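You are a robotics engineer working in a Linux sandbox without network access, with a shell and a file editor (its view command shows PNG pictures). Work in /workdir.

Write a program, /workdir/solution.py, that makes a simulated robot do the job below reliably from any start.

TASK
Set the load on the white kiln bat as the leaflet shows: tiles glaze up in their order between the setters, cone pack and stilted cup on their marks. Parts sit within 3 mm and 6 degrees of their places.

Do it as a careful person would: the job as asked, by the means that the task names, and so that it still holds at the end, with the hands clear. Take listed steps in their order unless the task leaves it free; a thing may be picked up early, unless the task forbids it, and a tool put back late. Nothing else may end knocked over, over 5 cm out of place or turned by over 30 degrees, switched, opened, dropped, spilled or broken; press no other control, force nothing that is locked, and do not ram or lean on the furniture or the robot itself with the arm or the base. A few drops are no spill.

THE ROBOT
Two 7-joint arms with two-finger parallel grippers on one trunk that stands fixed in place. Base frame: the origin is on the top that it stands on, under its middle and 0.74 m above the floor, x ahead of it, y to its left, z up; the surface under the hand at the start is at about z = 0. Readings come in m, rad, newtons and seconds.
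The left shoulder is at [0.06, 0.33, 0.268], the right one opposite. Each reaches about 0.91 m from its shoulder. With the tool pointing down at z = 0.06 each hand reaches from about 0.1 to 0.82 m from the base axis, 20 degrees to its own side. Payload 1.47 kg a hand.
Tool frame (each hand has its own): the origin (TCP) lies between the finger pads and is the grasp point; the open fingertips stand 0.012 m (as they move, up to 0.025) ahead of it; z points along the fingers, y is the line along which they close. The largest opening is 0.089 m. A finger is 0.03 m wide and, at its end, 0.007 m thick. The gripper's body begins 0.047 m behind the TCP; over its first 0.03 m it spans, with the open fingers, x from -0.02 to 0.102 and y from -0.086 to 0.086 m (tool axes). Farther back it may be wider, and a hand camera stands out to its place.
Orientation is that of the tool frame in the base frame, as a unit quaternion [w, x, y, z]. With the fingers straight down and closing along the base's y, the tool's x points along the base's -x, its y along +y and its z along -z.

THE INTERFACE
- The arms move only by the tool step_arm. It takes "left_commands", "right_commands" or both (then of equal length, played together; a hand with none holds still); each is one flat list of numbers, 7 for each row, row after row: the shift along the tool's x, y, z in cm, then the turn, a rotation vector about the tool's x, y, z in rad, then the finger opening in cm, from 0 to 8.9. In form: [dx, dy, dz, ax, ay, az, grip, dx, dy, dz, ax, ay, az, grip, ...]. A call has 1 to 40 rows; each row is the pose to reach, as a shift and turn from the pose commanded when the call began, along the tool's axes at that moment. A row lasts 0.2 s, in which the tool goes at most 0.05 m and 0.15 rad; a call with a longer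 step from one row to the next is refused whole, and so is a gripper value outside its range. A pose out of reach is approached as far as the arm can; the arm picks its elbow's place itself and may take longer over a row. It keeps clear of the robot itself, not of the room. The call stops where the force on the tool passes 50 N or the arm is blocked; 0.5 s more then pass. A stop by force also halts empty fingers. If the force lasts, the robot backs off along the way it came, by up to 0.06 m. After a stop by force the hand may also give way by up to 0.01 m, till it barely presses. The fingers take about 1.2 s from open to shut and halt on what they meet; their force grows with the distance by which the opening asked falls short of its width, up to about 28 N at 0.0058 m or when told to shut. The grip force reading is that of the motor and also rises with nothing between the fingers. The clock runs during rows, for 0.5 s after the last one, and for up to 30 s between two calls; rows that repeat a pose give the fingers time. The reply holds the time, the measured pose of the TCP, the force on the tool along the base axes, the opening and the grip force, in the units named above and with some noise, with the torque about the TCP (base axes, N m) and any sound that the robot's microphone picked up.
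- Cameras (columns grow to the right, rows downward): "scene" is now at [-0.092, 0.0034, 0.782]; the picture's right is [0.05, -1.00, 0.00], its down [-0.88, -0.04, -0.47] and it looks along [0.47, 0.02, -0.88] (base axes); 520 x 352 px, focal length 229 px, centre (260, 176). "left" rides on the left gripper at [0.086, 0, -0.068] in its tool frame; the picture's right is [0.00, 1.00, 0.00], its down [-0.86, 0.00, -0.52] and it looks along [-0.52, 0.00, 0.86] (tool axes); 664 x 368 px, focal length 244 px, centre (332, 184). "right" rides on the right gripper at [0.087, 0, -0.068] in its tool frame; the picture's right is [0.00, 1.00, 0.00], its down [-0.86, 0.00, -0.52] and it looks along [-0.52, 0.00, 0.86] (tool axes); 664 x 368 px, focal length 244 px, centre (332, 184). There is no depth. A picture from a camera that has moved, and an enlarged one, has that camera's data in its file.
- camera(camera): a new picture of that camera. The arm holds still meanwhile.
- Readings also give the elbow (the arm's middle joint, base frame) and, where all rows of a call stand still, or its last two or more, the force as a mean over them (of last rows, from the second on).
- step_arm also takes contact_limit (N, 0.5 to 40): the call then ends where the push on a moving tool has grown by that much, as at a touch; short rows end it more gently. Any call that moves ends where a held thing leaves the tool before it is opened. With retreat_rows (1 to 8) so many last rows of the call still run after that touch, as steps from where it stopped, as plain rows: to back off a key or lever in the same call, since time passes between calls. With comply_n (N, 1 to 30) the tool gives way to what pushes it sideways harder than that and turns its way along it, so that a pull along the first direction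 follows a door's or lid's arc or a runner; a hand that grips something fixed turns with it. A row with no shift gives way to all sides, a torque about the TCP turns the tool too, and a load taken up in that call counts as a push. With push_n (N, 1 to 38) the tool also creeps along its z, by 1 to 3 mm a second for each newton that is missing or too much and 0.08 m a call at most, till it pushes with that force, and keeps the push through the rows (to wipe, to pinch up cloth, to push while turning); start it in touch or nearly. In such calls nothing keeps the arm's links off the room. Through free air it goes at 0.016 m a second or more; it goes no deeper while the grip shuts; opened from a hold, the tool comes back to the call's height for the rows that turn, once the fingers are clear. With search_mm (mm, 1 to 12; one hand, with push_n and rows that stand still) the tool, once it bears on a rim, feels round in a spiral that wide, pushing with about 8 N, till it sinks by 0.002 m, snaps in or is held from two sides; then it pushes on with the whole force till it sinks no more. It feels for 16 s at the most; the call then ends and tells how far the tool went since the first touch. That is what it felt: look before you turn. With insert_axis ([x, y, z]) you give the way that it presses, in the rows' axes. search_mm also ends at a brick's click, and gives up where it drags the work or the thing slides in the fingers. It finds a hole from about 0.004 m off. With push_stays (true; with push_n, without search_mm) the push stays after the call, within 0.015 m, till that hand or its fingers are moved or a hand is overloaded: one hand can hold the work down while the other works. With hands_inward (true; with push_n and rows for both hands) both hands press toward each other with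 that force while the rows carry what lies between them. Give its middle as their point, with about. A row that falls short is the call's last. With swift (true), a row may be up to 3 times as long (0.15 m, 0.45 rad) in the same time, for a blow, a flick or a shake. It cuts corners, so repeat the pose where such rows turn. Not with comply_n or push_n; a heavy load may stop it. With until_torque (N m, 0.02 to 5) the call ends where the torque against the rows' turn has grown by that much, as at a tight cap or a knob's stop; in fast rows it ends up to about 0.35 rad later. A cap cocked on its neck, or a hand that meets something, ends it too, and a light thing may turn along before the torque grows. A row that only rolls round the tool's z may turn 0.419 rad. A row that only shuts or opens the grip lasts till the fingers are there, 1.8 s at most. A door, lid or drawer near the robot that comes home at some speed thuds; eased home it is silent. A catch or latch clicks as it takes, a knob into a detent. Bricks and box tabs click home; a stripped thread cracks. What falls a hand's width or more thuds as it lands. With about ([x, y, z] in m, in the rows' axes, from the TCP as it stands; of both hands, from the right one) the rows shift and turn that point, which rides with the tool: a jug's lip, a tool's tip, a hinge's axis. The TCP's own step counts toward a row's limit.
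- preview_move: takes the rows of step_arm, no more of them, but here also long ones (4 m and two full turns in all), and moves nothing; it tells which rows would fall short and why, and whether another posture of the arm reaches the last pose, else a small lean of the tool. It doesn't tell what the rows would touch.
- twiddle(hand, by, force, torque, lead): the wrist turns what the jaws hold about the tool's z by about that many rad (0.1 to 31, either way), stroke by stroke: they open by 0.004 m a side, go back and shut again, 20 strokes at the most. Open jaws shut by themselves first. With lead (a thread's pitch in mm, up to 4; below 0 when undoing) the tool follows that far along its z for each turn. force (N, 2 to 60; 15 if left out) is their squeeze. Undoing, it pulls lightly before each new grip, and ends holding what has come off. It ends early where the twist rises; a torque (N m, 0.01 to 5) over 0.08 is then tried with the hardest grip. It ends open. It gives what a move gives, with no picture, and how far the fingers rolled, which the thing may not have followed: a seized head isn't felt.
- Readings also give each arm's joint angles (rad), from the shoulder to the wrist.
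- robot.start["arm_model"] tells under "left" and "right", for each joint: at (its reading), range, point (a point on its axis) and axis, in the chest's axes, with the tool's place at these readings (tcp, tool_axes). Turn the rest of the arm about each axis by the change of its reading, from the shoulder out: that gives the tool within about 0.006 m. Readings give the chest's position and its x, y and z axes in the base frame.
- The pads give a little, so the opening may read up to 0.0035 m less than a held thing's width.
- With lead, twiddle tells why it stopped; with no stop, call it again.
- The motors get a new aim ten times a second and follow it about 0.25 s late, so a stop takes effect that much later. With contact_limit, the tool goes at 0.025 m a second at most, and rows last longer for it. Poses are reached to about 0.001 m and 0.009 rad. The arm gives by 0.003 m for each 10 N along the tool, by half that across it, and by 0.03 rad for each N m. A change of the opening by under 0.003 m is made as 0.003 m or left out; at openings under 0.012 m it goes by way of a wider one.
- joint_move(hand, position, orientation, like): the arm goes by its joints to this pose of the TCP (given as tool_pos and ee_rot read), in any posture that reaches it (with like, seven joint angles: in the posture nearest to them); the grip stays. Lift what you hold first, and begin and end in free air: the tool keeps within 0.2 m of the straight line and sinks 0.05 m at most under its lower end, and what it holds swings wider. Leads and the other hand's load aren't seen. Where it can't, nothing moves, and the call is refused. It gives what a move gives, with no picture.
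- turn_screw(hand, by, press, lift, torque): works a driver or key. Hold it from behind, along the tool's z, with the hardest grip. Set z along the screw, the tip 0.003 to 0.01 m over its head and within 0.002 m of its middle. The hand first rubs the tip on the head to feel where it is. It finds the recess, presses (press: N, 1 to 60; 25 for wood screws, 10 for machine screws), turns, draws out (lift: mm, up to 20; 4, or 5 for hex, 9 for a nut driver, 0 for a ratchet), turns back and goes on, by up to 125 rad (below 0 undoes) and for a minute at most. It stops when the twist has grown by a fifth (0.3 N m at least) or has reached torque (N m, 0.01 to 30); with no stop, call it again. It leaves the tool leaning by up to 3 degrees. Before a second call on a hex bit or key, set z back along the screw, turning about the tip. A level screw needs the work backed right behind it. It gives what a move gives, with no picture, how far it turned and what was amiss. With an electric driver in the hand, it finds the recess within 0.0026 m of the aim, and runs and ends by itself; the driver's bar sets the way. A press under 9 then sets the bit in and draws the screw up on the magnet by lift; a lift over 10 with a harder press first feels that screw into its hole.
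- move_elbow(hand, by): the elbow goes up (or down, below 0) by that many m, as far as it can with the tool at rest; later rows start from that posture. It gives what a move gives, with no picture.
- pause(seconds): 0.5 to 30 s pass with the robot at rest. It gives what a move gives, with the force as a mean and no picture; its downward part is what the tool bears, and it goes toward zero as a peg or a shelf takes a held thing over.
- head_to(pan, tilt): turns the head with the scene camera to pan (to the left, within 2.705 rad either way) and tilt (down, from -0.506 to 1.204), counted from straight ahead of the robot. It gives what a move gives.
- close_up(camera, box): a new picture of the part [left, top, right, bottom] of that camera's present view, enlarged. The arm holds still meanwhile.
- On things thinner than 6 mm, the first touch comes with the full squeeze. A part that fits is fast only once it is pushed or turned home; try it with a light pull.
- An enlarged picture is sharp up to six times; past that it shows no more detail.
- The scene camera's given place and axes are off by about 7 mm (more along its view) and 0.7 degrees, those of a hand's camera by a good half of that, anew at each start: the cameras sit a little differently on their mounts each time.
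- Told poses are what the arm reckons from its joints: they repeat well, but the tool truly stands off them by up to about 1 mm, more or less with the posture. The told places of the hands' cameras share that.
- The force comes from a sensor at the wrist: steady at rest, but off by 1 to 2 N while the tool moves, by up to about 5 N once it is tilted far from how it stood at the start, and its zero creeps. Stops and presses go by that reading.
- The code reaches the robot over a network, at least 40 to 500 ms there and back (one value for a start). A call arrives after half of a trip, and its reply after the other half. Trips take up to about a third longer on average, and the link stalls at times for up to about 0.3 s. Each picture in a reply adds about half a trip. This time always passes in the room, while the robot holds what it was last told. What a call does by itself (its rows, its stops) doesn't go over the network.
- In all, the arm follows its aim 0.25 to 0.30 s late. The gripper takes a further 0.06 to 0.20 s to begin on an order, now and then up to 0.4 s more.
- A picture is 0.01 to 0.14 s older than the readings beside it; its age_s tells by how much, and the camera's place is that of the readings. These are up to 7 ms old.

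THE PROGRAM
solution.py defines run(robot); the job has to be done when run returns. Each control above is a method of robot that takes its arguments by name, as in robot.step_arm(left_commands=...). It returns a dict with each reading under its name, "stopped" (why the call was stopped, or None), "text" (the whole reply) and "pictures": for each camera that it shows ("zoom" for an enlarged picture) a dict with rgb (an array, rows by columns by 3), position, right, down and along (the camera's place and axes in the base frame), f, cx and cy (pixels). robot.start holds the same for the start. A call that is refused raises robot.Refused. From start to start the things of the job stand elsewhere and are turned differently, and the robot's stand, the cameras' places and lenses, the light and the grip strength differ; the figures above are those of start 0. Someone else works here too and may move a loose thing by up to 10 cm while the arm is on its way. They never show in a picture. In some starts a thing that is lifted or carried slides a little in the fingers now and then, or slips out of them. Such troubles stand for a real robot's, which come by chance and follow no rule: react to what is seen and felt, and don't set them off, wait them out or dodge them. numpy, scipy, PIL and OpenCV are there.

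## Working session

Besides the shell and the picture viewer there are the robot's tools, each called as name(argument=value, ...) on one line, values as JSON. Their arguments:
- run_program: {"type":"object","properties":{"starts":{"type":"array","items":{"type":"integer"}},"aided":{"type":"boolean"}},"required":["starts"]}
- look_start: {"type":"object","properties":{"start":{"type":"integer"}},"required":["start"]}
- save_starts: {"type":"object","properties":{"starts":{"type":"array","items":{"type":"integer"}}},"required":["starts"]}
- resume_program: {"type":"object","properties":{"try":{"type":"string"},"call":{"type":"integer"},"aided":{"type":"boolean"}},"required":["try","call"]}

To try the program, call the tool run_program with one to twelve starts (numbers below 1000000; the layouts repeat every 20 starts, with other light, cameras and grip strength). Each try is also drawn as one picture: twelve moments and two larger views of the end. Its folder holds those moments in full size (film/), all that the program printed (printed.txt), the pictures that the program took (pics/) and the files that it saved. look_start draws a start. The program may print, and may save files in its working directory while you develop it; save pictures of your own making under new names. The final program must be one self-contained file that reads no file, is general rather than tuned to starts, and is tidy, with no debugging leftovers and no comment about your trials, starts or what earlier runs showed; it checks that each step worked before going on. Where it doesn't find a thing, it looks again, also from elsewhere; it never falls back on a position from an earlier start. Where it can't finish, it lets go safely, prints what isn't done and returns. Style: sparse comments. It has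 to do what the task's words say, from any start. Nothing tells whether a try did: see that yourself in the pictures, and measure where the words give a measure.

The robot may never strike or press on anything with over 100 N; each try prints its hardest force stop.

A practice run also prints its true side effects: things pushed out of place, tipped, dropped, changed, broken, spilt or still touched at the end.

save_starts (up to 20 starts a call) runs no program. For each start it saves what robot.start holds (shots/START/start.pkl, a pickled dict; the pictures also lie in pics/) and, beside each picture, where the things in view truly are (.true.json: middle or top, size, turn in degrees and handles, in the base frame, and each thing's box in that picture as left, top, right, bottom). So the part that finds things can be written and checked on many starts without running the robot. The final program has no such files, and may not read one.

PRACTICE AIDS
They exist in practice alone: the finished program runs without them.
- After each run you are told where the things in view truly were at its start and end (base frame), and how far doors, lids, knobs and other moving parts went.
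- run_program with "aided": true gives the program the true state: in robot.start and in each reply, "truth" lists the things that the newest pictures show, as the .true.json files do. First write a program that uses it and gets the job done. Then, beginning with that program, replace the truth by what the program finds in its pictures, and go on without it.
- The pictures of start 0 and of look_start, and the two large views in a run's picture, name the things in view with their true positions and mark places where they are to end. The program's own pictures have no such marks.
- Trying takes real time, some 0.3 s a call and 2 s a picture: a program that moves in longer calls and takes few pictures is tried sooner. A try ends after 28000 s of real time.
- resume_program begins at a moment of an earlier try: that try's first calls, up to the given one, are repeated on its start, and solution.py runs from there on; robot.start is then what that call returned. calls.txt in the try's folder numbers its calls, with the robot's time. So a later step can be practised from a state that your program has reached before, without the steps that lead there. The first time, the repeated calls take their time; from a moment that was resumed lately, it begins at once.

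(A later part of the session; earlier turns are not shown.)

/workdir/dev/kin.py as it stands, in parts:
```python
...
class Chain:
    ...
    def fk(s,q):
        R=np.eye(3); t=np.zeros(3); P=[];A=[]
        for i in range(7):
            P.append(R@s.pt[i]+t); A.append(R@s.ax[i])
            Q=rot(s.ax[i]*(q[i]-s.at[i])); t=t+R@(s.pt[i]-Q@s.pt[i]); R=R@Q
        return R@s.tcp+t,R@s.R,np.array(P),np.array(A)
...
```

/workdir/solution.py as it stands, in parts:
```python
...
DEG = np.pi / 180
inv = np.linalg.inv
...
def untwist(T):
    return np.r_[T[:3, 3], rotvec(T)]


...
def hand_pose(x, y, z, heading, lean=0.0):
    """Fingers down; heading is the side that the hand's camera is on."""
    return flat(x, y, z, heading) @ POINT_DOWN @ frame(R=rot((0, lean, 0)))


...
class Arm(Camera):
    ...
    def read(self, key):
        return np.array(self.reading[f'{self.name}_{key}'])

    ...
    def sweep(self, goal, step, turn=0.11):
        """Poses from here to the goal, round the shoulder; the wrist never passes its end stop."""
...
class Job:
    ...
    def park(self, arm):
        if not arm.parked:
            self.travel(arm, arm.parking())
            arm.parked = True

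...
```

```bash
cd /workdir && python3 - <<'E'
import pickle,numpy as np,sys
sys.path.insert(0,'dev')
from kin import *
np.set_printoptions(precision=3,suppress=True,linewidth=200)
d=pickle.load(open('shots/18/start.pkl','rb'))
for h in ('left','right'):
    for k,v in d['arm_model'][h].items(): print(h,k,v)
print([k for k in d])
c=Chain(d,'left')
p,R,P,A=c.fk(np.zeros(7)); print(p,R,P,A)
c=Chain(d,'right')
p,R,P,A=c.fk(np.zeros(7)); print(p,R,P,A)
E
sed -n 100,165p runs/008_start18/log.txt | cut -c1-230
```

```text
left at [-1.0369, -0.59324, 0.6339, 2.21325, 0.34069, 1.43484, 2.60316]
left range [[-3.05433, 3.05433], [-2.02458, 2.05949], [-3.05433, 3.05433], [-0.05236, 3.15905], [-3.05433, 3.05433], [-1.65806, 3.10669], [-3.05433, 3.05433]]
left point [[0.06, 0.33, 0.0], [0.06, 0.33, 0.0], [-0.0234, 0.189, 0.243], [0.0213, 0.2033, 0.2666], [0.3345, 0.36, 0.2924], [0.3345, 0.36, 0.2924], [0.3997, 0.3989, 0.1953]]
left axis [[0.0, 0.0, -1.0], [-0.8608, 0.5089, 0.0], [0.2845, 0.4813, -0.8291], [-0.4438, 0.8327, 0.3311], [-0.8508, -0.5075, 0.1361], [-0.5123, 0.8588, 0.0001], [0.0006, 0.0002, 1.0]]
left slides [False, False, False, False, False, False, False]
left tcp [0.3996, 0.3989, 0.0455]
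left tool_axes [[-1.0, 0.0006, 0.0006], [0.0006, 1.0, -0.0002], [-0.0006, -0.0002, -1.0]]
right at [0.42429, 0.08098, 0.23003, 1.63485, -0.01885, 1.42716, -2.485]
right range [[-3.05433, 3.05433], [-2.02458, 2.05949], [-3.05433, 3.05433], [-0.05236, 3.15905], [-3.05433, 3.05433], [-1.65806, 3.10669], [-3.05433, 3.05433]]
right point [[0.06, -0.33, 0.0], [0.06, -0.33, 0.0], [0.0816, -0.3202, 0.2921], [0.1231, -0.2884, 0.2879], [0.4013, -0.0759, 0.3158], [0.4013, -0.0759, 0.3158], [0.4616, -0.0295, 0.2189]]
right axis [[0.0, 0.0, 1.0], [-0.4116, 0.9113, 0.0], [0.0738, 0.0333, 0.9967], [-0.6079, 0.7938, 0.0185], [0.7842, 0.6039, -0.1425], [-0.6102, 0.7923, -0.0002], [0.0006, 0.0002, -1.0]]
right slides [False, False, False, False, False, False, False]
right tcp [0.4617, -0.0295, 0.0691]
right tool_axes [[-1.0, 0.0003, -0.0006], [0.0003, 1.0, 0.0002], [0.0006, 0.0002, -1.0]]
['stopped', 'text', 'time_s', 'left_tool_pos', 'left_ee_rot', 'left_force', 'left_wrist_torque', 'left_finger_gap', 'left_grasp_force', 'left_joint angles', 'left_elbow', 'right_tool_pos', 'right_ee_rot', 'right_force', 'right_wrist_torque', 'right_finger_gap', 'right_grasp_force', 'right_joint angles', 'right_elbow', 'chest position', 'chest axes', 'head pan, tilt', 'pictures', 'arm_model']
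[-0.041  0.33   1.15 ] [[-1.  0.  0.]
 [-0. -1. -0.]
 [ 0. -0.  1.]] [[ 0.06   0.33   0.268]
 [ 0.06   0.33   0.268]
 [ 0.06   0.33   0.561]
 [ 0.112  0.33   0.561]
 [ 0.035  0.33   0.904]
 [ 0.035  0.33   0.904]
 [-0.041  0.33   1.001]] [[ 0.  0. -1.]
 [ 0.  1.  0.]
 [ 0.  0. -1.]
 [-0.  1.  0.]
 [ 0.  0. -1.]
 [-0.  1.  0.]
 [-0.  0. -1.]]
[-0.041 -0.33   1.15 ] [[-1. -0.  0.]
 [ 0. -1. -0.]
 [ 0. -0.  1.]] [[ 0.06  -0.33   0.268]
 [ 0.06  -0.33   0.268]
 [ 0.06  -0.33   0.561]
 [ 0.112 -0.33   0.561]
 [ 0.035 -0.33   0.904]
 [ 0.035 -0.33   0.904]
 [-0.041 -0.33   1.001]] [[ 0.  0.  1.]
 [ 0.  1.  0.]
 [ 0. -0.  1.]
 [ 0.  1.  0.]
 [ 0. -0.  1.]
 [ 0.  1. -0.]
 [ 0. -0.  1.]]
[ 83  197.5]   < inspect  SEAT blue tile(-55.6,-0.9,0.0 y-179.6 t0.0) err 1.1mm 0.4deg 
[ 83  197.5] > attempt setter step
[ 83  197.5]   > approach setter(207.8,359.6,18.0 y96.2 t0.0) (230.3,175.5,28.0 y-87.9 t0.0)
[ 84  200.6]     r 12r->(208.4,354.0,122.7 y96.2 t14.3) lag[-67.9, 4.1, -14.7, -0.2, -5.4, 1.4] gap66.0 F[-0.6, 0.2, 0.5]  STOP fell short [1.1, 0.6, 0.2, 1.6, -0.1, 0.8, -0.3]
[ 84  200.6]   ! approach Mishap('the right arm stopped: fell short')
[ 84  200.6] ! attempt Mishap('the right arm stopped: fell short')
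[ 84  200.6] > recover
[ 85  202.2]   r 9r->(219.9,285.4,180.1 y94.7 t8.9) lag[-4.7, 0.1, 25.0, -0.0, -0.0, 0.1] gap66.0 F[-0.1, 0.4, 0.4]  STOP fell short [1.1, 0.5, 0.3, 1.6, -0.1, 0.9, -0.3]
[ 85  202.2] > attempt setter step
[ 85  202.2]   > approach setter(207.8,359.6,18.0 y96.2 t0.0) (230.3,175.5,28.0 y-87.9 t0.0)
[ 86  203.8]     r 38r->(208.4,354.0,122.7 y-83.8 t14.3) lag[56.1, -4.1, -46.6, -9.2, 3.0, -170.0] gap66.0 F[-0.5, 0.2, 0.5]  STOP fell short [1.1, 0.5, 0.2, 1.6, -0.1, 0.9, -0.1]
[ 86  203.8]   ! approach Mishap('the right arm stopped: fell short')
[ 86  203.8] ! attempt Mishap('the right arm stopped: fell short')
[ 86  203.8] > recover
[ 87  204.7]   r 8r->(219.6,289.0,213.9 y86.3 t8.1) lag[-8.5, -0.1, 59.5, 0.0, -0.0, 0.0] gap66.0 F[-0.6, 0.3, 0.5]  STOP fell short [1.1, 0.5, 0.2, 1.6, -0.1, 0.9, -0.1]
[ 87  204.7] > attempt setter step
[ 87  204.7]   > approach setter(207.8,359.6,18.0 y96.2 t0.0) (230.3,175.5,28.0 y-87.9 t0.0)
[ 88  207.5]     r 8r->(208.4,354.0,122.7 y96.2 t14.3) lag[-0.7, 0.2, -0.4, -0.1, -0.2, 0.4] gap66.0 F[-0.1, 0.5, 0.6]   
[ 90  207.5]     < measure  setter(207.5,359.4,18.0 y96.2 t0.0)q1.00,1.00,1.00 TRUE[208, 359, 35] y-84.0 t0 
[ 90  207.5]   < approach plan(right c10.2 G(-5.6,0.0,44.7 y0.0 t14.3) o[66. 66.] 0->180)  
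[ 91  209.9]     r 18r->(208.1,353.8,62.7 y96.2 t14.3) lag[13.1, 0.5, -53.3, -0.1, -0.2, 0.3] gap66.0 F[-0.1, 0.2, 0.3] {'contact_limit': 5} STOP fell short [1.0, 0.8, 0.5, 1.4, -0.4, 0.8, -0.1]
[ 91  209.9]   ! pick Mishap('the right arm stopped: fell short')
[ 91  209.9] ! attempt Mishap('the right arm stopped: fell short')
[ 91  209.9] > recover
[ 92  211.8]   r 8r->(208.7,353.4,177.6 y96.2 t14.3) lag[-1.6, -0.2, 6.2, -0.1, -0.2, 0.3] gap66.0 F[-0.4, 0.3, 0.3]   
[ 92  211.8] > attempt setter step
[ 92  211.8]   > approach setter(207.5,359.4,18.0 y96.2 t0.0) (230.3,175.5,28.0 y-87.9 t0.0)
[ 94  224.2]     r 55r->(350.5,-574.9,320.0 y51.6 t0.0) lag[0.1, -0.7, -0.4, 0.1, 0.0, -0.0] gap66.0 F[-0.4, 0.2, 0.5]   [-0.6, -0.3, -0.1, 2.1, -0.0, 1.4, -1.6]
[ 95  228.3]     l 17r->(206.9,365.0,122.7 y-83.8 t14.3) lag[-0.2, 0.3, -0.2, 0.1, -0.1, -0.0] gap66.0 F[-0.8, 0.2, 0.0]   [-0.5, -1.2, -0.1, 3.1, 0.2, 1.3, -2.1]
[ 97  228.3]     < measure  setter(207.2,359.0,18.0 y96.0 t0.0)q1.00,1.00,1.00 TRUE[208, 359, 35] y-84.0 t0 
[ 97  228.3]   < approach plan(left c14.4 G(-5.6,0.0,44.7 y0.0 t14.3) o[66. 66.] 180->180)  
[ 98  233.4]     l 17r->(206.6,364.6,62.7 y-84.0 t14.3) lag[-0.5, -0.3, 0.1, -0.0, -0.2, 0.2] gap66.0 F[-0.2, 0.3, -0.3] {'contact_limit': 5}  [0.2, -1.8, -1.4, 3.2, -1.2, 1.7, -1.2]
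[ 99  235.7]     l 2r->(206.6,364.6,62.7 y-84.0 t14.3) lag[-0.7, -0.3, -0.0, 0.1, -0.2, 0.3] gap50.0 F[0.2, 0.2, -0.3]   
[101  237.8]     l 6r->(206.6,364.6,82.7 y-84.0 t14.3) lag[-0.2, 0.3, -0.5, 0.1, -0.2, 0.3] gap50.0 F[-0.6, 0.1, -2.5]   
[101  237.8]   < pick  q0.98,0.98 grip[0.5, -1.0, 0.2, -0.2, -0.2, 0.2] bias[-0.1, 0.0, -0.2, 0.0, 0.1, -0.0] 
[102  239.7]   l 33r->(229.7,169.7,107.5 y91.9 t14.1) lag[174.4, -5.6, 65.2, -39.6, -0.1, 155.5] gap50.0 F[-0.6, 0.1, -2.5]  STOP fell short [0.3, -2.0, -1.4, 3.2, -1.1, 1.9, -0.8]
[102  239.7] ! attempt Mishap('the left arm stopped: fell short')
[102  239.7] > recover
[103  242.0]   l 8r->(206.8,365.3,77.5 y-84.3 t14.1) lag[-0.1, 0.3, -0.4, 0.0, -0.0, -0.2] gap50.0 F[-0.5, 0.5, -2.0]   
[104  243.3]     l 3r->(206.8,365.3,74.5 y-84.3 t14.1) lag[0.1, -0.2, -0.5, 0.0, 0.0, -0.1] gap50.0 F[-0.4, 0.0, -2.2] {'contact_limit': 4}  
[105  245.3]     l 12r->(206.8,365.3,56.5 y-84.3 t14.1) lag[2.7, 0.1, -10.7, -0.1, 0.1, -0.1] gap50.0 F[-0.3, 0.4, -2.0] {'contact_limit': 3} STOP stopped in row 7 (left hand): the force on the tool changed by as much as was asked
[105  245.3]   < lower 0.0050  
[106  246.8]   l 2r->(206.7,365.3,67.5 y-84.3 t14.1) lag[0.1, 0.1, 0.0, -0.1, 0.1, -0.1] gap61.6 F[-0.4, 0.1, 0.1]   
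[107  249.1]   l 8r->(206.7,365.3,127.5 y-84.3 t14.1) lag[0.4, -0.8, 0.3, 0.0, -0.2, -0.2] gap61.6 F[-0.2, 0.5, -0.2]   
[108  251.6]   l 9r->(206.7,365.3,187.5 y-84.3 t14.1) lag[1.0, 0.0, 0.2, 0.0, -0.2, -0.2] gap61.6 F[-0.5, 0.4, -0.1]   
[108  251.6] > attempt setter step
[108  251.6]   > approach setter(206.4,359.3,23.0 y-84.0 t0.1) (230.3,175.5,28.0 y-87.9 t0.0)
[110  260.8]     l 39r->(205.9,365.0,127.7 y96.0 t14.4) lag[-0.5, -0.2, -0.0, 0.0, 0.1, 0.1] gap65.6 F[-0.5, 0.3, 0.1]   [-0.4, -1.2, -0.2, 3.1, 0.0, 1.3, 1.2]
[112  260.8]     < measure  setter(206.7,358.7,18.0 y-84.1 t0.0)q1.00,0.26,1.00 TRUE[207, 359, 35] y-84.0 t0 
[112  260.8]   < approach plan(left c14.0 G(5.6,0.0,44.7 y0.0 t14.3) o[66. 66.] 180->0)  
[113  266.6]     l 19r->(206.2,364.3,62.7 y95.9 t14.3) lag[-0.4, 0.4, -0.4, -0.1, 0.0, 0.0] gap65.6 F[-0.1, 0.3, -0.4] {'contact_limit': 5}  [0.2, -1.8, -1.5, 3.2, -1.2, 1.8, 1.9]
[114  268.3]     l 2r->(206.2,364.3,62.7 y95.9 t14.3) lag[-0.4, 0.3, -0.4, -0.1, 0.0, 0.0] gap50.0 F[-0.4, -0.1, 0.0]   
[116  270.4]     l 6r->(206.2,364.3,82.7 y95.9 t14.3) lag[0.0, -0.1, -0.5, -0.1, 0.0, 0.0] gap50.0 F[-0.6, 0.1, -1.9]   
[116  270.4]   < pick  q0.73,0.99 grip[-0.3, 0.6, -0.5, 0.1, 0.0, 0.1] bias[-0.7, 0.1, -0.5, -0.0, 0.1, 0.1] 
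[118  278.8]   l 35r->(230.0,169.6,108.2 y-88.0 t14.3) lag[0.5, -0.5, -0.0, 0.1, -0.1, -0.2] gap50.0 F[0.0, -0.1, -1.7]   [2.2, -1.4, -1.2, 2.7, -1.1, 1.8, 0.3]
[119  278.8]   < regauge  q0.97,0.78 free[-0.2, -1.2, -0.1, -0.0, -0.1, -0.2] used[0.0, -1.1, 0.1, 0.0, 0.0, -0.3](229.9,175.2,63.1 y-88.0 t0.2) TRUE[230, 174, 79] y92.0 t0 
[120  278.8]     < sight_bat (231.8,120.0,28.0 y-88.0 t0.0) q0.91 
[120  278.8]   < sight_place (229.9,174.9,28.0 y-88.0 t0.0) q0.91 
[121  281.7]     l 8r->(230.6,169.1,85.1 y-87.8 t14.3) lag[0.3, -0.2, 0.8, 0.2, -0.2, -0.1] gap50.0 F[-0.1, -0.4, -1.6] {'contact_limit': 4}  
[122  284.2]     l 13r->(230.6,169.1,67.1 y-87.8 t14.3) lag[-2.1, -0.5, -6.1, 0.2, -0.2, -0.1] gap50.0 F[-0.2, -0.6, -1.6] {'contact_limit': 3} STOP stopped in row 9 (left hand): the force on the tool changed by as much as was ask
[122  284.2]   < lower 0.0004  
[123  285.7]   l 2r->(231.1,169.6,73.5 y-87.8 t14.3) lag[0.0, -0.1, -0.0, 0.2, -0.2, -0.1] gap65.6 F[0.0, -0.6, 0.4]   
[124  288.1]   l 9r->(231.1,169.6,133.5 y-87.8 t14.3) lag[0.9, 0.2, -0.0, 0.2, -0.2, -0.1] gap65.6 F[0.1, -0.4, 0.7]   
[125  288.1]     < sight_bat (231.7,119.7,28.0 y-88.0 t0.0) q1.00 
[126  288.1]     < measure  setter(230.4,174.6,28.0 y-87.8 t0.0)q1.00,0.98,0.30 TRUE[231, 174, 45] y92.0 t0 
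[126  288.1]   < inspect  SEAT setter(-54.9,0.7,0.0 y0.1 t0.0) err 0.7mm 0.1deg 
```

View /workdir/runs/008_start18/film.png

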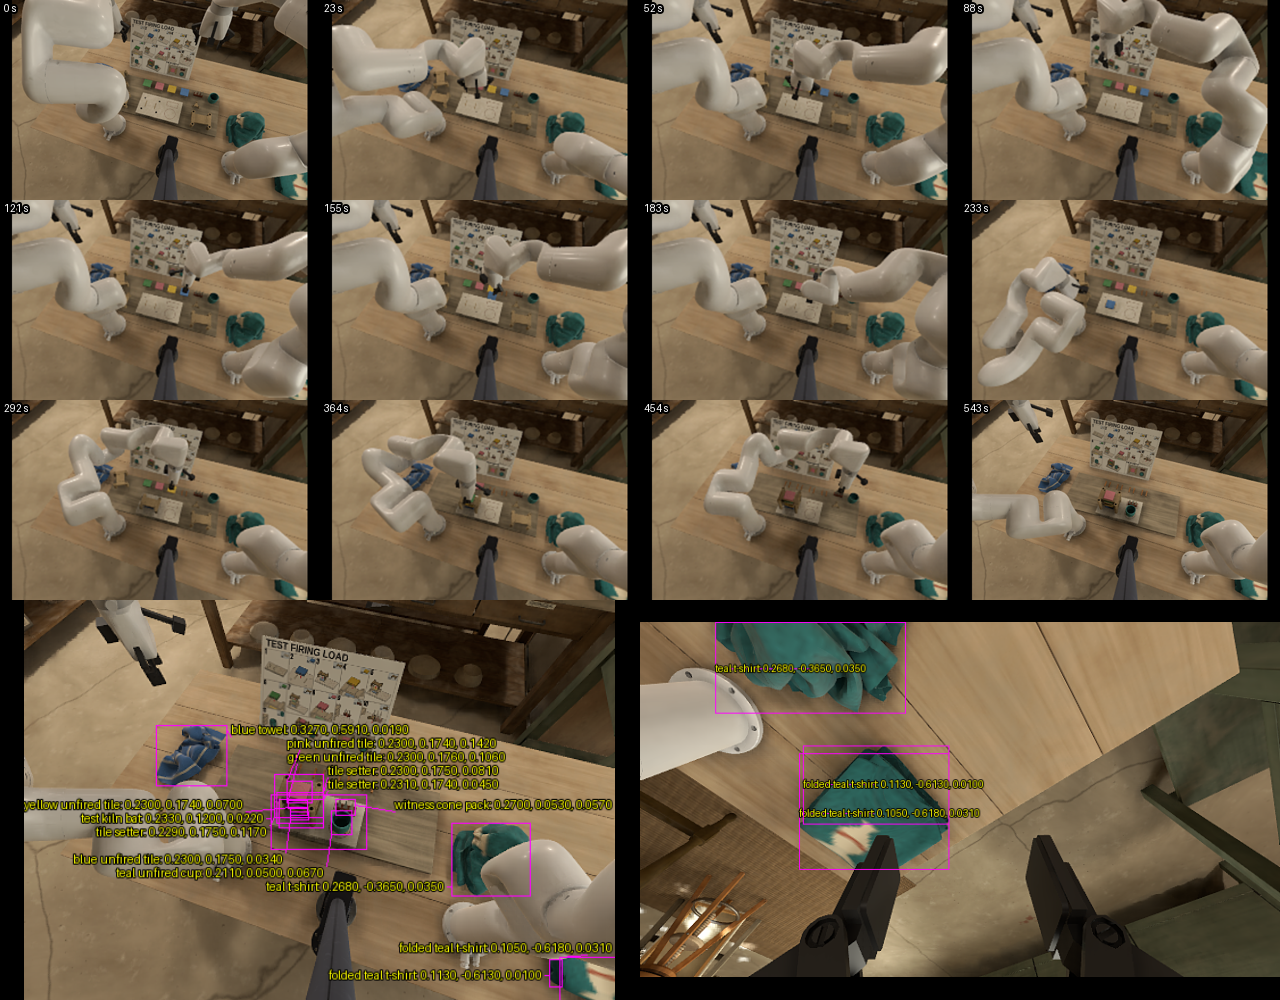

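```bash
cd /workdir && cat > dev/x_exp1.py <<'E'

def rows_for(arm, poses):
    rows=[]
    for T in poses:
        v=untwist(inv(arm.aim)@T); rows+=[*(v[:3]*100),*v[3:],6.6]
    return {arm.name+'_commands':[round(float(x),5) for x in rows]}
def run(robot):
    import time
    job=Job(robot); L,R=job.arms
    for a in job.arms: job.park(a)
    def J(a): return np.round(a.read('joint angles'),2).tolist(), np.round(a.read('elbow'),3).tolist()
    print(J(L),J(R))
    def prev(a,poses,tag):
        t=time.time(); r=robot.preview_move(**rows_for(a,poses)); print(tag,list(r.keys()),r['text'][:600],round(time.time()-t,2))
    def over(x,y,h,lean=0): return [hand_pose(x,y,0.2,h,lean),hand_pose(x,y,0.12,h,lean),hand_pose(x,y,0.06,h,lean)]
    prev(R,[hand_pose(.35,0,.3,1.6)]+over(.208,.359,96*DEG),'R18')
    prev(L,over(.208,.359,-84*DEG),'L18')
    for a in job.arms:
        a.reading=robot.move_elbow(hand=a.name,by=0.2); print(a.reading['text'][:200],J(a))
    prev(R,[hand_pose(.35,0,.3,1.6)]+over(.208,.359,96*DEG),'R18')
    prev(R,[hand_pose(.35,0,.3,1.6)]+over(.198,.282,82*DEG),'R7')
    prev(R,[hand_pose(.35,0,.3,1.6)]+over(.208,.258,100*DEG),'R1')
    prev(L,over(.208,.359,-84*DEG),'L18')
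    prev(L,over(.198,.282,-98*DEG),'L7')
    prev(L,over(.198,.282,82*DEG),'L7b')
    prev(L,over(.238,.255,-87*DEG),'L17')
    prev(L,L.sweep(hand_pose(.208,.359,.12,-84*DEG),0.03)+[hand_pose(.208,.359,z,-84*DEG) for z in (.1,.08,.06)],'L18 path')
E
cat dev/p[0-9]_*.py dev/x_exp1.py > solution.py; grep -h "approach plan" runs/008_start0/log.txt runs/008_start17/log.txt | cut -c1-120
```

```text
[ 29   86.0]   < approach plan(right c0.0 G(0.0,0.0,24.6 y0.0 t0.0) o[66. 66.] 90->180)  
[ 45  118.3]   < approach plan(right c1.1 G(0.0,0.0,41.6 y0.0 t0.0) o[66. 66.] 0->180)  
[ 61  149.1]   < approach plan(right c0.0 G(0.0,0.0,24.6 y0.0 t0.0) o[66. 66.] 0->180)  
[ 78  188.8]   < approach plan(left c0.7 G(0.0,0.0,41.6 y0.0 t0.0) o[66. 66.] 0->0)  
[ 94  220.6]   < approach plan(left c0.0 G(0.0,0.0,24.6 y0.0 t0.0) o[66. 66.] -90->0)  
[110  252.1]   < approach plan(left c0.1 G(0.0,0.0,41.6 y0.0 t0.0) o[66. 66.] 180->0)  
[129  289.1]   < approach plan(left c0.0 G(0.0,0.0,24.6 y0.0 t0.0) o[66. 66.] -90->0)  
[145  321.0]   < approach plan(left c0.6 G(0.0,0.0,27.5 y0.0 t0.0) o[38. 38.] 0->0)  
[161  353.7]   < approach plan(left c2.5 G(0.0,5.5,25.6 y180.0 t0.0) o[57. 57.] 120->-120)  
[178  395.5]   < approach plan(right c0.1 G(0.0,0.0,48.5 y0.0 t0.0) o[67. 67.] -60->30)  cpu1.5
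[ 29   75.5]   < approach plan(right c0.0 G(0.0,0.0,24.6 y0.0 t0.0) o[66. 66.] 90->180)  
[ 45  101.2]   < approach plan(right c0.6 G(0.0,0.0,41.6 y0.0 t0.0) o[66. 66.] 0->180)  
[ 61  126.3]   < approach plan(right c0.0 G(0.0,0.0,24.6 y0.0 t0.0) o[66. 66.] 0->180)  
[ 78  159.8]   < approach plan(left c0.8 G(0.0,0.0,41.6 y0.0 t0.0) o[66. 66.] 0->0)  
[ 94  185.7]   < approach plan(left c0.0 G(0.0,0.0,24.6 y0.0 t0.0) o[66. 66.] -90->0)  
[110  211.0]   < approach plan(left c0.2 G(0.0,0.0,41.6 y0.0 t0.0) o[66. 66.] 180->0)  
[126  238.8]   < approach plan(left c0.0 G(0.0,0.0,24.6 y0.0 t0.0) o[66. 66.] -90->0)  
[142  265.2]   < approach plan(left c1.1 G(0.0,0.0,27.5 y0.0 t0.0) o[38. 38.] 0->0)  
[158  292.3]   < approach plan(left c2.8 G(0.0,5.5,25.6 y180.0 t0.0) o[57. 57.] 120->-120)  
[175  328.6]   < approach plan(right c0.0 G(0.0,0.0,48.5 y0.0 t0.0) o[67. 67.] -60->30)  cpu1.7
```

run_program(starts=[18], aided=true)

```text
start 18: the program ran to its end; ended at 19 s after 15 calls; force stops 0; side effects: none; picture: runs/009_start18/film.png
truly, at the start (base frame, m): test kiln bat middle [0.233, 0.12, 0.022], turned -88.0 degrees; blue unfired tile middle [0.377, 0.005, 0.026], turned -88.0 degrees; tile setter middle [0.208, 0.359, 0.035], turned -84.0 degrees; yellow unfired tile middle [0.374, 0.085, 0.026], turned -88.0 degrees; tile setter middle [0.338, 0.414, 0.035], turned 27.0 degrees; green unfired tile middle [0.368, 0.245, 0.026], turned -88.0 degrees; tile setter middle [0.225, -0.121, 0.035], turned -83.0 degrees; pink unfired tile middle [0.371, 0.165, 0.026], turned -88.0 degrees; witness cone pack middle [0.39, -0.08, 0.041], turned -88.0 degrees; three point stilt middle [0.321, -0.082, 0.02], turned -88.0 degrees; teal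 unfired cup middle [0.382, -0.166, 0.036], turned -82.0 degrees; kiln load leaflet middle [0.576, 0.212, 0.133], turned -88.0 degrees; blue towel middle [0.327, 0.591, 0.019], its own corners [[0.384, 0.673, 0.001], [0.434, 0.526, 0.002], [0.338, 0.516, 0.029], [0.213, 0.631, 0.001]], 25% lying open; kiln load ware board middle [0.285, 0.122, 0.01], turned -88.0 degrees
truly, at the end (base frame, m): test kiln bat middle [0.233, 0.12, 0.022], turned -88.0 degrees; blue unfired tile middle [0.377, 0.005, 0.026], turned -88.0 degrees; tile setter middle [0.208, 0.359, 0.035], turned -84.0 degrees; yellow unfired tile middle [0.374, 0.085, 0.026], turned -88.0 degrees; tile setter middle [0.338, 0.414, 0.035], turned 27.0 degrees; green unfired tile middle [0.368, 0.245, 0.026], turned -88.0 degrees; tile setter middle [0.225, -0.121, 0.035], turned -83.0 degrees; pink unfired tile middle [0.371, 0.165, 0.026], turned -88.0 degrees; witness cone pack middle [0.39, -0.08, 0.041], turned -88.0 degrees; three point stilt middle [0.321, -0.082, 0.02], turned -88.0 degrees; teal unfired cup middle [0.382, -0.166, 0.036], turned -82.0 degrees; blue towel middle [0.327, 0.591, 0.019], its own corners [[0.384, 0.673, 0.001], [0.434, 0.526, 0.002], [0.338, 0.516, 0.029], [0.213, 0.631, 0.001]], 25% lying open; teal t-shirt middle [0.268, -0.365, 0.035], its own corners (two of the hem, then the upper outer ends) [[0.188, -0.359, 0.002], [0.267, -0.339, 0.001], [0.286, -0.463, 0.001], [0.208, -0.292, 0.003]], the middle of its top edge [0.361, -0.417, 0.002], 18% lying open; folded teal t-shirt middle [0.105, -0.618, 0.031], turned -89.0 degrees; folded teal t-shirt middle [0.113, -0.613, 0.01], turned -91.0 degrees
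t: [0.002, 0.9, -0.436, -0.001]
left_force: [-0.1, -0.1, 0.1]
left_wrist_torque: [0.01, -0.02, 0.0]
left_finger_gap: 0.0888
left_grasp_force ([-0.28, -0.36, -0.35, 2.12, -0.12, 1.37, -1.49], [0.0, -0.331, 0.56])
R18 ['stopped', 'text', 'right hand would fall short', 'truth', 'pictures'] right hand would fall short: row 2, 3, 4 (row 2: the arm would meet the other arm; short by 0.058 m and 0.017 rad; no clear posture reaches the last pose from here; it does with the tool turned by [0.157, 0.209, 0.0] rad about the base axes) 0.49
R7 ['stopped', 'text', 'right hand would fall short', 'truth', 'pictures'] right hand would fall short: row 2, 3, 4 (row 2: the arm would meet the other arm; short by 0.072 m and 0.035 rad; no clear posture reaches the last pose from here; it does with the tool turned by [0.035, 0.262, 0.0] rad about the base axes) 0.48
R1 ['stopped', 'text', 'right hand would fall short', 'truth', 'pictures'] right hand would fall short: row 2, 3, 4 (row 2: the arm would meet the other arm; short by 0.037 m and 0.017 rad; another posture of the arm reaches the last pose) 0.46
L18 ['stopped', 'text', 'left hand would fall short', 'truth', 'pictures'] left hand would fall short: row 2, 3 (row 2: the arm would meet the robot's body; short by 0.03 m and 0.0 rad; no clear posture reaches the last pose from here; it does with the tool turned by [-0.209, 0.157, 0.0] rad about the base axes) 0.24
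L7 ['stopped', 'text', 'left hand would fall short', 'truth', 'pictures'] left hand would fall short: row 1, 2, 3 (row 1: the arm would meet the robot's body; short by 0.029 m and 0.07 rad; no clear posture reaches the last pose from here; it does with the tool turned by [0.035, 0.262, 0.0] rad about the base axes) 0.27
L7b ['stopped', 'text', 'left hand would fall short', 'truth', 'pictures'] left hand would fall short: row 1, 2, 3 (row 1: the arm would meet the robot's body; short by 0.022 m and 0.14 rad; no clear posture reaches the last pose from here; it does with the tool turned by [0.035, 0.262, 0.0] rad about the base axes) 0.33
L17 ['stopped', 'text', 'every row is in reach', 'truth', 'pictures'] every row is in reach 0.3
L18 path ['stopped', 'text', 'left hand would fall short', 'truth', 'pictures'] left hand would fall short: row 14, 15, 16, 17 (row 14: the arm would meet the robot's body; short by 0.008 m and 0.017 rad; no clear posture reaches the last pose from here; it does with the tool turned by [-0.209, 0.157, 0.0] rad about the base axes) 0.33
```

```bash
cd /workdir && head -c 1500 runs/009_start18/printed.txt; echo; cat runs/009_start18/calls.txt | cut -c1-150; ls runs/009_start18/film
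```

```text
([-0.44, -0.34, -0.22, 2.11, -0.07, 1.37, -1.53], [0.01, 0.319, 0.561]) ([-0.28, -0.36, -0.35, 2.12, -0.12, 1.37, -1.49], [0.0, -0.331, 0.56])
R18 ['stopped', 'text', 'right hand would fall short', 'truth', 'pictures'] right hand would fall short: row 2, 3, 4 (row 2: the arm would meet the other arm; short by 0.058 m and 0.017 rad; no clear posture reaches the last pose from here; it does with the tool turned by [0.157, 0.209, 0.0] rad about the base axes) 0.67
L18 ['stopped', 'text', 'left hand would fall short', 'truth', 'pictures'] left hand would fall short: row 2, 3 (row 2: the arm would meet the robot's body; short by 0.03 m and 0.0 rad; no clear posture reaches the last pose from here; it does with the tool turned by [-0.209, 0.157, 0.0] rad about the base axes) 0.26
time_s: 17.2
left_tool_pos: [0.351, 0.5747, 0.32]
left_ee_rot: [0.002, 0.9, -0.436, -0.001]
left_force: [-0.1, 0.0, 0.1]
left_wrist_torque: [-0.01, -0.03, 0.01]
left_finger_gap: 0.0888
left_grasp_forc ([-0.44, -0.34, -0.22, 2.11, -0.07, 1.37, -1.53], [0.01, 0.319, 0.561])
time_s: 18.2
left_tool_pos: [0.351, 0.5747, 0.32]
left_ee_rot: [0.002, 0.9, -0.436, -0.001]
left_force: [-0.1, -0.1, 0.1]
left_wrist_torque: [0.01, -0.02, 0.0]
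left_finger_gap: 0.0888
left_grasp_force ([-0.28, -0.36, -0.35, 2.12, -0.12, 1.37, -1.49], [0.0, -0.331, 0.56])
R18 ['stopped', 'text', 'right hand would fall short', 'truth', 'pictures'] right hand would fall short: row 2, 3, 4 (row 2: the arm would meet the other arm; short by 0.
1 6.2 s step_arm
2 9.7 s step_arm
3 16.0 s step_arm
4 16.1 s preview_move
5 16.2 s preview_move
6 17.2 s move_elbow
7 18.2 s move_elbow
8 18.3 s preview_move
9 18.5 s preview_move
10 18.6 s preview_move
11 18.7 s preview_move
12 18.9 s preview_move
13 19.0 s preview_move
14 19.1 s preview_move
15 19.2 s preview_move
00_0s.png
01_0s.png
02_6s.png
03_6s.png
04_6s.png
05_6s.png
06_16s.png
07_16s.png
08_16s.png
09_16s.png
10_19s.png
11_19s.png
```

```bash
cd /workdir && grep -h -E "SOUND|slipped" runs/008*/log.txt | cut -c1-200; grep -h "regauge" runs/008*/log.txt | grep -oE "free\[[^]]*\]" | awk -F'[][, ]+' '{if ($4<-1.5||$4>1.5||$2>1.5||$2<-1.5) print}' ; for s in 0 14 17 18; do echo == $s; grep -h "< refresh" runs/008_start$s/log.txt | cut -c1-200; done; sed -n 44,100p runs/008_start18/log.txt | cut -c1-200
```

```text
[ 46  134.0] ! attempt Mishap('it slipped out of the fingers')
free[-1.9, -0.1, -4.0, -0.0, 2.8, -0.1]
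free[-0.0, 0.2, -3.0, 0.0, 0.1, 0.1]
free[0.1, 0.2, -3.6, -0.0, -0.1, -0.0]
== 0
[ 28   86.0]     < refresh  yellow tile(396.1,-11.4,20.0 y88.5 t0.0)+5 
[ 42  113.1]     < refresh  pink tile(398.2,69.1,20.0 y-1.5 t0.0)+5 
== 14
[123  304.4]     < refresh  pink tile(441.0,177.0,12.0 y0.6 t0.0)+8 
[125  310.2]     < refresh  pink tile(436.7,170.6,20.0 y0.9 t0.0)+8 
== 17
== 18
[ 40  121.4]     < refresh  blue tile(376.7,5.5,20.0 y2.5 t0.0)+6 yellow tile(373.6,85.1,20.0 y2.1 t0.0)+6 
[191  407.9]     < refresh  pink tile(376.6,161.1,12.0 y2.3 t0.0)+7 
[193  412.4]     < refresh  pink tile(371.2,165.7,20.0 y2.2 t0.0)+7 
[ 45  131.2]     r 6r->(376.6,5.6,64.6 y92.2 t0.0) lag[-0.0, 0.8, -0.2, 0.0, -0.2, -0.1] gap50.0 F[-0.4, 0.3, 0.2]   
[ 45  131.2]   < pick  q0.94,0.95 grip[0.8, -0.1, -0.1, -0.1, -0.2, 0.2] bias[0.7, -0.0, 0.5, -0.0, -0.9, -0.0] 
[ 46  134.0]   r 21r->(230.3,174.4,87.7 y92.0 t0.3) lag[-80.8, 82.6, 10.0, -0.1, -0.1, -0.3] gap42.4 F[-0.4, 0.2, 0.3]  STOP stopped in row 12 (right hand): the held thing left the tool; the commanded
[ 46  134.0] ! attempt Mishap('it slipped out of the fingers')
[ 46  134.0] > recover
[ 47  135.5]   r 2r->(315.6,96.4,77.9 y92.0 t0.3) lag[-0.1, 0.2, 0.1, -0.1, -0.1, -0.3] gap56.4 F[-0.2, 0.2, 0.4]   
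[ 48  137.8]   r 8r->(315.6,96.4,137.9 y92.0 t0.3) lag[0.0, -0.2, -0.3, -0.1, 0.1, -0.3] gap56.4 F[-0.5, 0.0, 0.3]   
[ 48  137.8] > hunt (315.6,97.0,53.2 y92.4 t0.1)
[ 49  143.6]   r 25r->(290.4,113.2,170.0 y-32.6 t0.0) lag[-0.4, 0.5, 0.4, -0.1, 0.1, -0.2] gap56.4 F[-0.3, 0.4, 0.6]   [1.3, 0.2, -0.3, 2.0, 0.0, 1.0, 1.6]
[ 50  143.6] < hunt  [setter(225.1,-119.7,18.0 y97.1 t0.0) yellow tile(373.6,85.1,20.0 y2.1 t0.0) green tile(368.5,245.8,20.0 y2.4 t0.0) pink tile(371.3,165.8,20.0 y2.2 t0.0) cone pack(390.2,-78.3,12.
[ 50  143.6] > attempt blue tile step
[ 50  143.6]   > approach blue tile(324.9,69.3,12.0 y-1.0 t0.0) (230.3,175.0,28.0 y-87.9 t0.0)
[ 51  147.1]     r 11r->(324.9,69.3,96.6 y-1.0 t0.0) lag[-0.0, -0.4, -0.2, -0.1, 0.1, -0.2] gap66.4 F[-0.5, 0.5, 0.5]   
[ 53  147.1]     ! measure Mishap('it is not where it was')
[ 53  147.1]   ! approach Mishap('it is not where it was')
[ 53  147.1] ! attempt Mishap('it is not where it was')
[ 53  147.1] > recover
[ 54  149.8]   r 2r->(324.9,69.3,96.6 y-1.0 t0.0) lag[-0.1, -0.4, -0.3, -0.1, 0.1, -0.2] gap80.4 F[-0.5, 0.5, 0.6]   
[ 55  152.3]   r 9r->(324.9,69.3,156.6 y-1.0 t0.0) lag[-0.0, 0.0, -0.2, -0.1, 0.1, -0.2] gap80.4 F[-0.6, 0.1, 0.6]   
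[ 55  152.3] > hunt (324.9,69.3,12.0 y-1.0 t0.0)
[ 56  155.2]   r 11r->(300.4,86.6,170.0 y-35.2 t0.0) lag[-0.3, 0.8, 0.4, -0.1, 0.1, -0.2] gap80.4 F[-0.5, 0.3, 0.5]   
[ 57  155.2] < hunt  [setter(225.1,-119.7,18.0 y97.1 t0.0) yellow tile(373.6,85.1,20.0 y2.1 t0.0) green tile(368.5,245.8,20.0 y2.4 t0.0) pink tile(371.3,165.8,20.0 y2.2 t0.0) cone pack(390.2,-78.3,12.
[ 57  155.2] > attempt blue tile step
[ 57  155.2]   > approach blue tile(322.1,71.1,0.0 y92.4 t0.0) (230.3,175.0,28.0 y-87.9 t0.0)
[ 58  158.7]     r 11r->(322.1,71.1,84.6 y2.4 t0.0) lag[-0.4, 0.6, 0.3, -0.1, 0.2, -0.1] gap66.4 F[-0.6, 0.2, 0.5]   
[ 60  158.7]     ! measure Mishap('it is not where it was')
[ 60  158.7]   ! approach Mishap('it is not where it was')
[ 60  158.7] ! attempt Mishap('it is not where it was')
[ 60  158.7] > recover
[ 61  161.4]   r 2r->(322.1,71.1,84.6 y2.4 t0.0) lag[-0.4, 0.5, 0.1, -0.0, 0.2, -0.1] gap80.4 F[-0.7, 0.3, 0.6]   
[ 62  163.7]   r 8r->(322.1,71.1,144.6 y2.4 t0.0) lag[-0.1, 0.2, -0.3, -0.0, 0.2, -0.1] gap80.4 F[-0.7, 0.2, 0.8]   
[ 62  163.7] > hunt (322.1,71.1,0.0 y92.4 t0.0)
[ 63  166.5]   r 11r->(297.5,88.2,170.0 y-34.8 t0.0) lag[-0.3, 0.4, 0.2, 0.1, 0.3, -0.2] gap80.4 F[-0.6, 0.4, 0.3]   
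[ 64  166.5] < hunt  [setter(225.1,-119.7,18.0 y97.1 t0.0) yellow tile(373.6,85.1,20.0 y2.1 t0.0) green tile(368.5,245.8,20.0 y2.4 t0.0) pink tile(371.3,165.8,20.0 y2.2 t0.0) cone pack(390.2,-78.3,12.
[ 64  166.5] > attempt blue tile step
[ 64  166.5]   > approach blue tile(324.0,70.6,12.0 y2.4 t0.0) (230.3,175.0,28.0 y-87.9 t0.0)
[ 65  170.1]     r 11r->(324.0,70.6,96.6 y2.4 t0.0) lag[0.0, -0.3, -0.1, -0.3, 0.1, -0.3] gap66.4 F[-0.5, 0.4, 0.5]   
[ 67  170.1]     < measure  blue tile(330.5,71.0,22.3 y2.1 t25.5)q1.00,0.39,0.37,0.39,0.31 TRUE[327, 70, 28] y-88.0 t26 
[ 68  173.8]     r 10r->(319.9,70.6,104.5 y2.1 t25.5) lag[-0.4, 0.2, 0.2, 0.2, 0.0, -0.3] gap66.4 F[-1.0, 0.5, 1.0]   
[ 70  173.8]     < measure  blue tile(329.9,70.9,23.1 y2.2 t26.1)q0.99,0.43,0.42,0.36 TRUE[327, 70, 28] y-88.0 t26 
[ 70  173.8]   < approach plan(right c0.8 G(0.0,0.0,24.6 y0.0 t0.0) o[66. 66.] 0->180)  cpu1.2
[ 71  178.7]     r 17r->(319.1,70.6,45.2 y2.2 t26.1) lag[0.1, 0.2, -0.4, 0.1, 0.1, -0.4] gap66.4 F[-1.1, 0.7, 1.4] {'contact_limit': 5}  [1.5, 0.3, -0.5, 2.4, -0.8, 0.4, 1.8]
[ 72  180.9]     r 2r->(319.1,70.6,45.2 y2.2 t26.1) lag[0.1, 0.1, -0.4, 0.3, 0.2, -0.4] gap50.0 F[-1.4, 0.1, 3.8]   
[ 74  183.0]     r 6r->(319.1,70.6,65.2 y2.2 t26.1) lag[-0.6, -0.2, 0.0, 0.1, 0.1, -0.4] gap50.0 F[-0.9, 0.9, 0.8]   
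[ 74  183.0]   < pick  q1.00,1.00 grip[-0.7, 0.4, -1.4, 0.1, 0.8, -0.1] bias[0.0, 0.0, 0.0, -0.0, -0.0, -0.0] 
[ 75  188.5]   r 24r->(230.6,175.4,89.1 y92.2 t0.8) lag[0.1, -1.3, 0.4, 0.0, -0.1, -0.4] gap50.0 F[-0.5, 0.1, 0.3]   [1.1, 0.4, 0.2, 2.0, -0.1, 0.8, -0.3]
[ 76  188.5]   < regauge  q0.97,0.91 free[0.6, -0.7, -0.1, 0.0, 0.2, 0.1] used[0.0, -0.7, -0.4, 0.0, 0.0, 0.1](229.7,175.0,62.2 y92.6 t0.1) TRUE[230, 175, 69] y2.0 t1 
[ 77  188.5]     < sight_bat (232.6,120.0,28.0 y-87.9 t0.0) q0.98 
[ 77  188.5]   < sight_place (230.6,175.0,28.0 y-87.9 t0.0) q0.98 
[ 78  191.3]     r 8r->(230.2,175.3,66.5 y92.1 t0.8) lag[-0.6, -0.7, 0.3, 0.0, -0.1, -0.3] gap50.0 F[-0.6, 0.5, 0.2] {'contact_limit': 4}  
[ 79  193.8]     r 12r->(230.2,175.3,48.5 y92.1 t0.8) lag[-0.1, -0.9, -5.5, 0.0, -0.1, -0.5] gap50.0 F[-0.4, 0.5, 0.8] {'contact_limit': 3} STOP stopped in row 9 (right hand): the force on the tool ch
[ 79  193.8]   < lower -0.0005  
[ 80  195.2]   r 2r->(229.3,175.1,54.0 y92.1 t0.8) lag[-0.1, -0.0, 0.1, 0.0, -0.1, -0.3] gap66.0 F[-0.7, 0.3, 0.6]   
[ 81  197.5]   r 8r->(229.3,175.1,114.0 y92.1 t0.8) lag[0.0, -0.6, -0.1, 0.0, 0.1, -0.5] gap66.0 F[-0.6, 0.5, 0.6]   
[ 82  197.5]     < sight_bat (232.4,120.6,28.0 y-87.9 t0.0) q0.98 
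[ 83  197.5]     < measure  blue tile(229.4,176.1,28.0 y92.5 t0.0)q1.00,1.00,0.51,1.00 TRUE[230, 175, 34] y2.0 t0 
[ 83  197.5]   < inspect  SEAT blue tile(-55.6,-0.9,0.0 y-179.6 t0.0) err 1.1mm 0.4deg 
```

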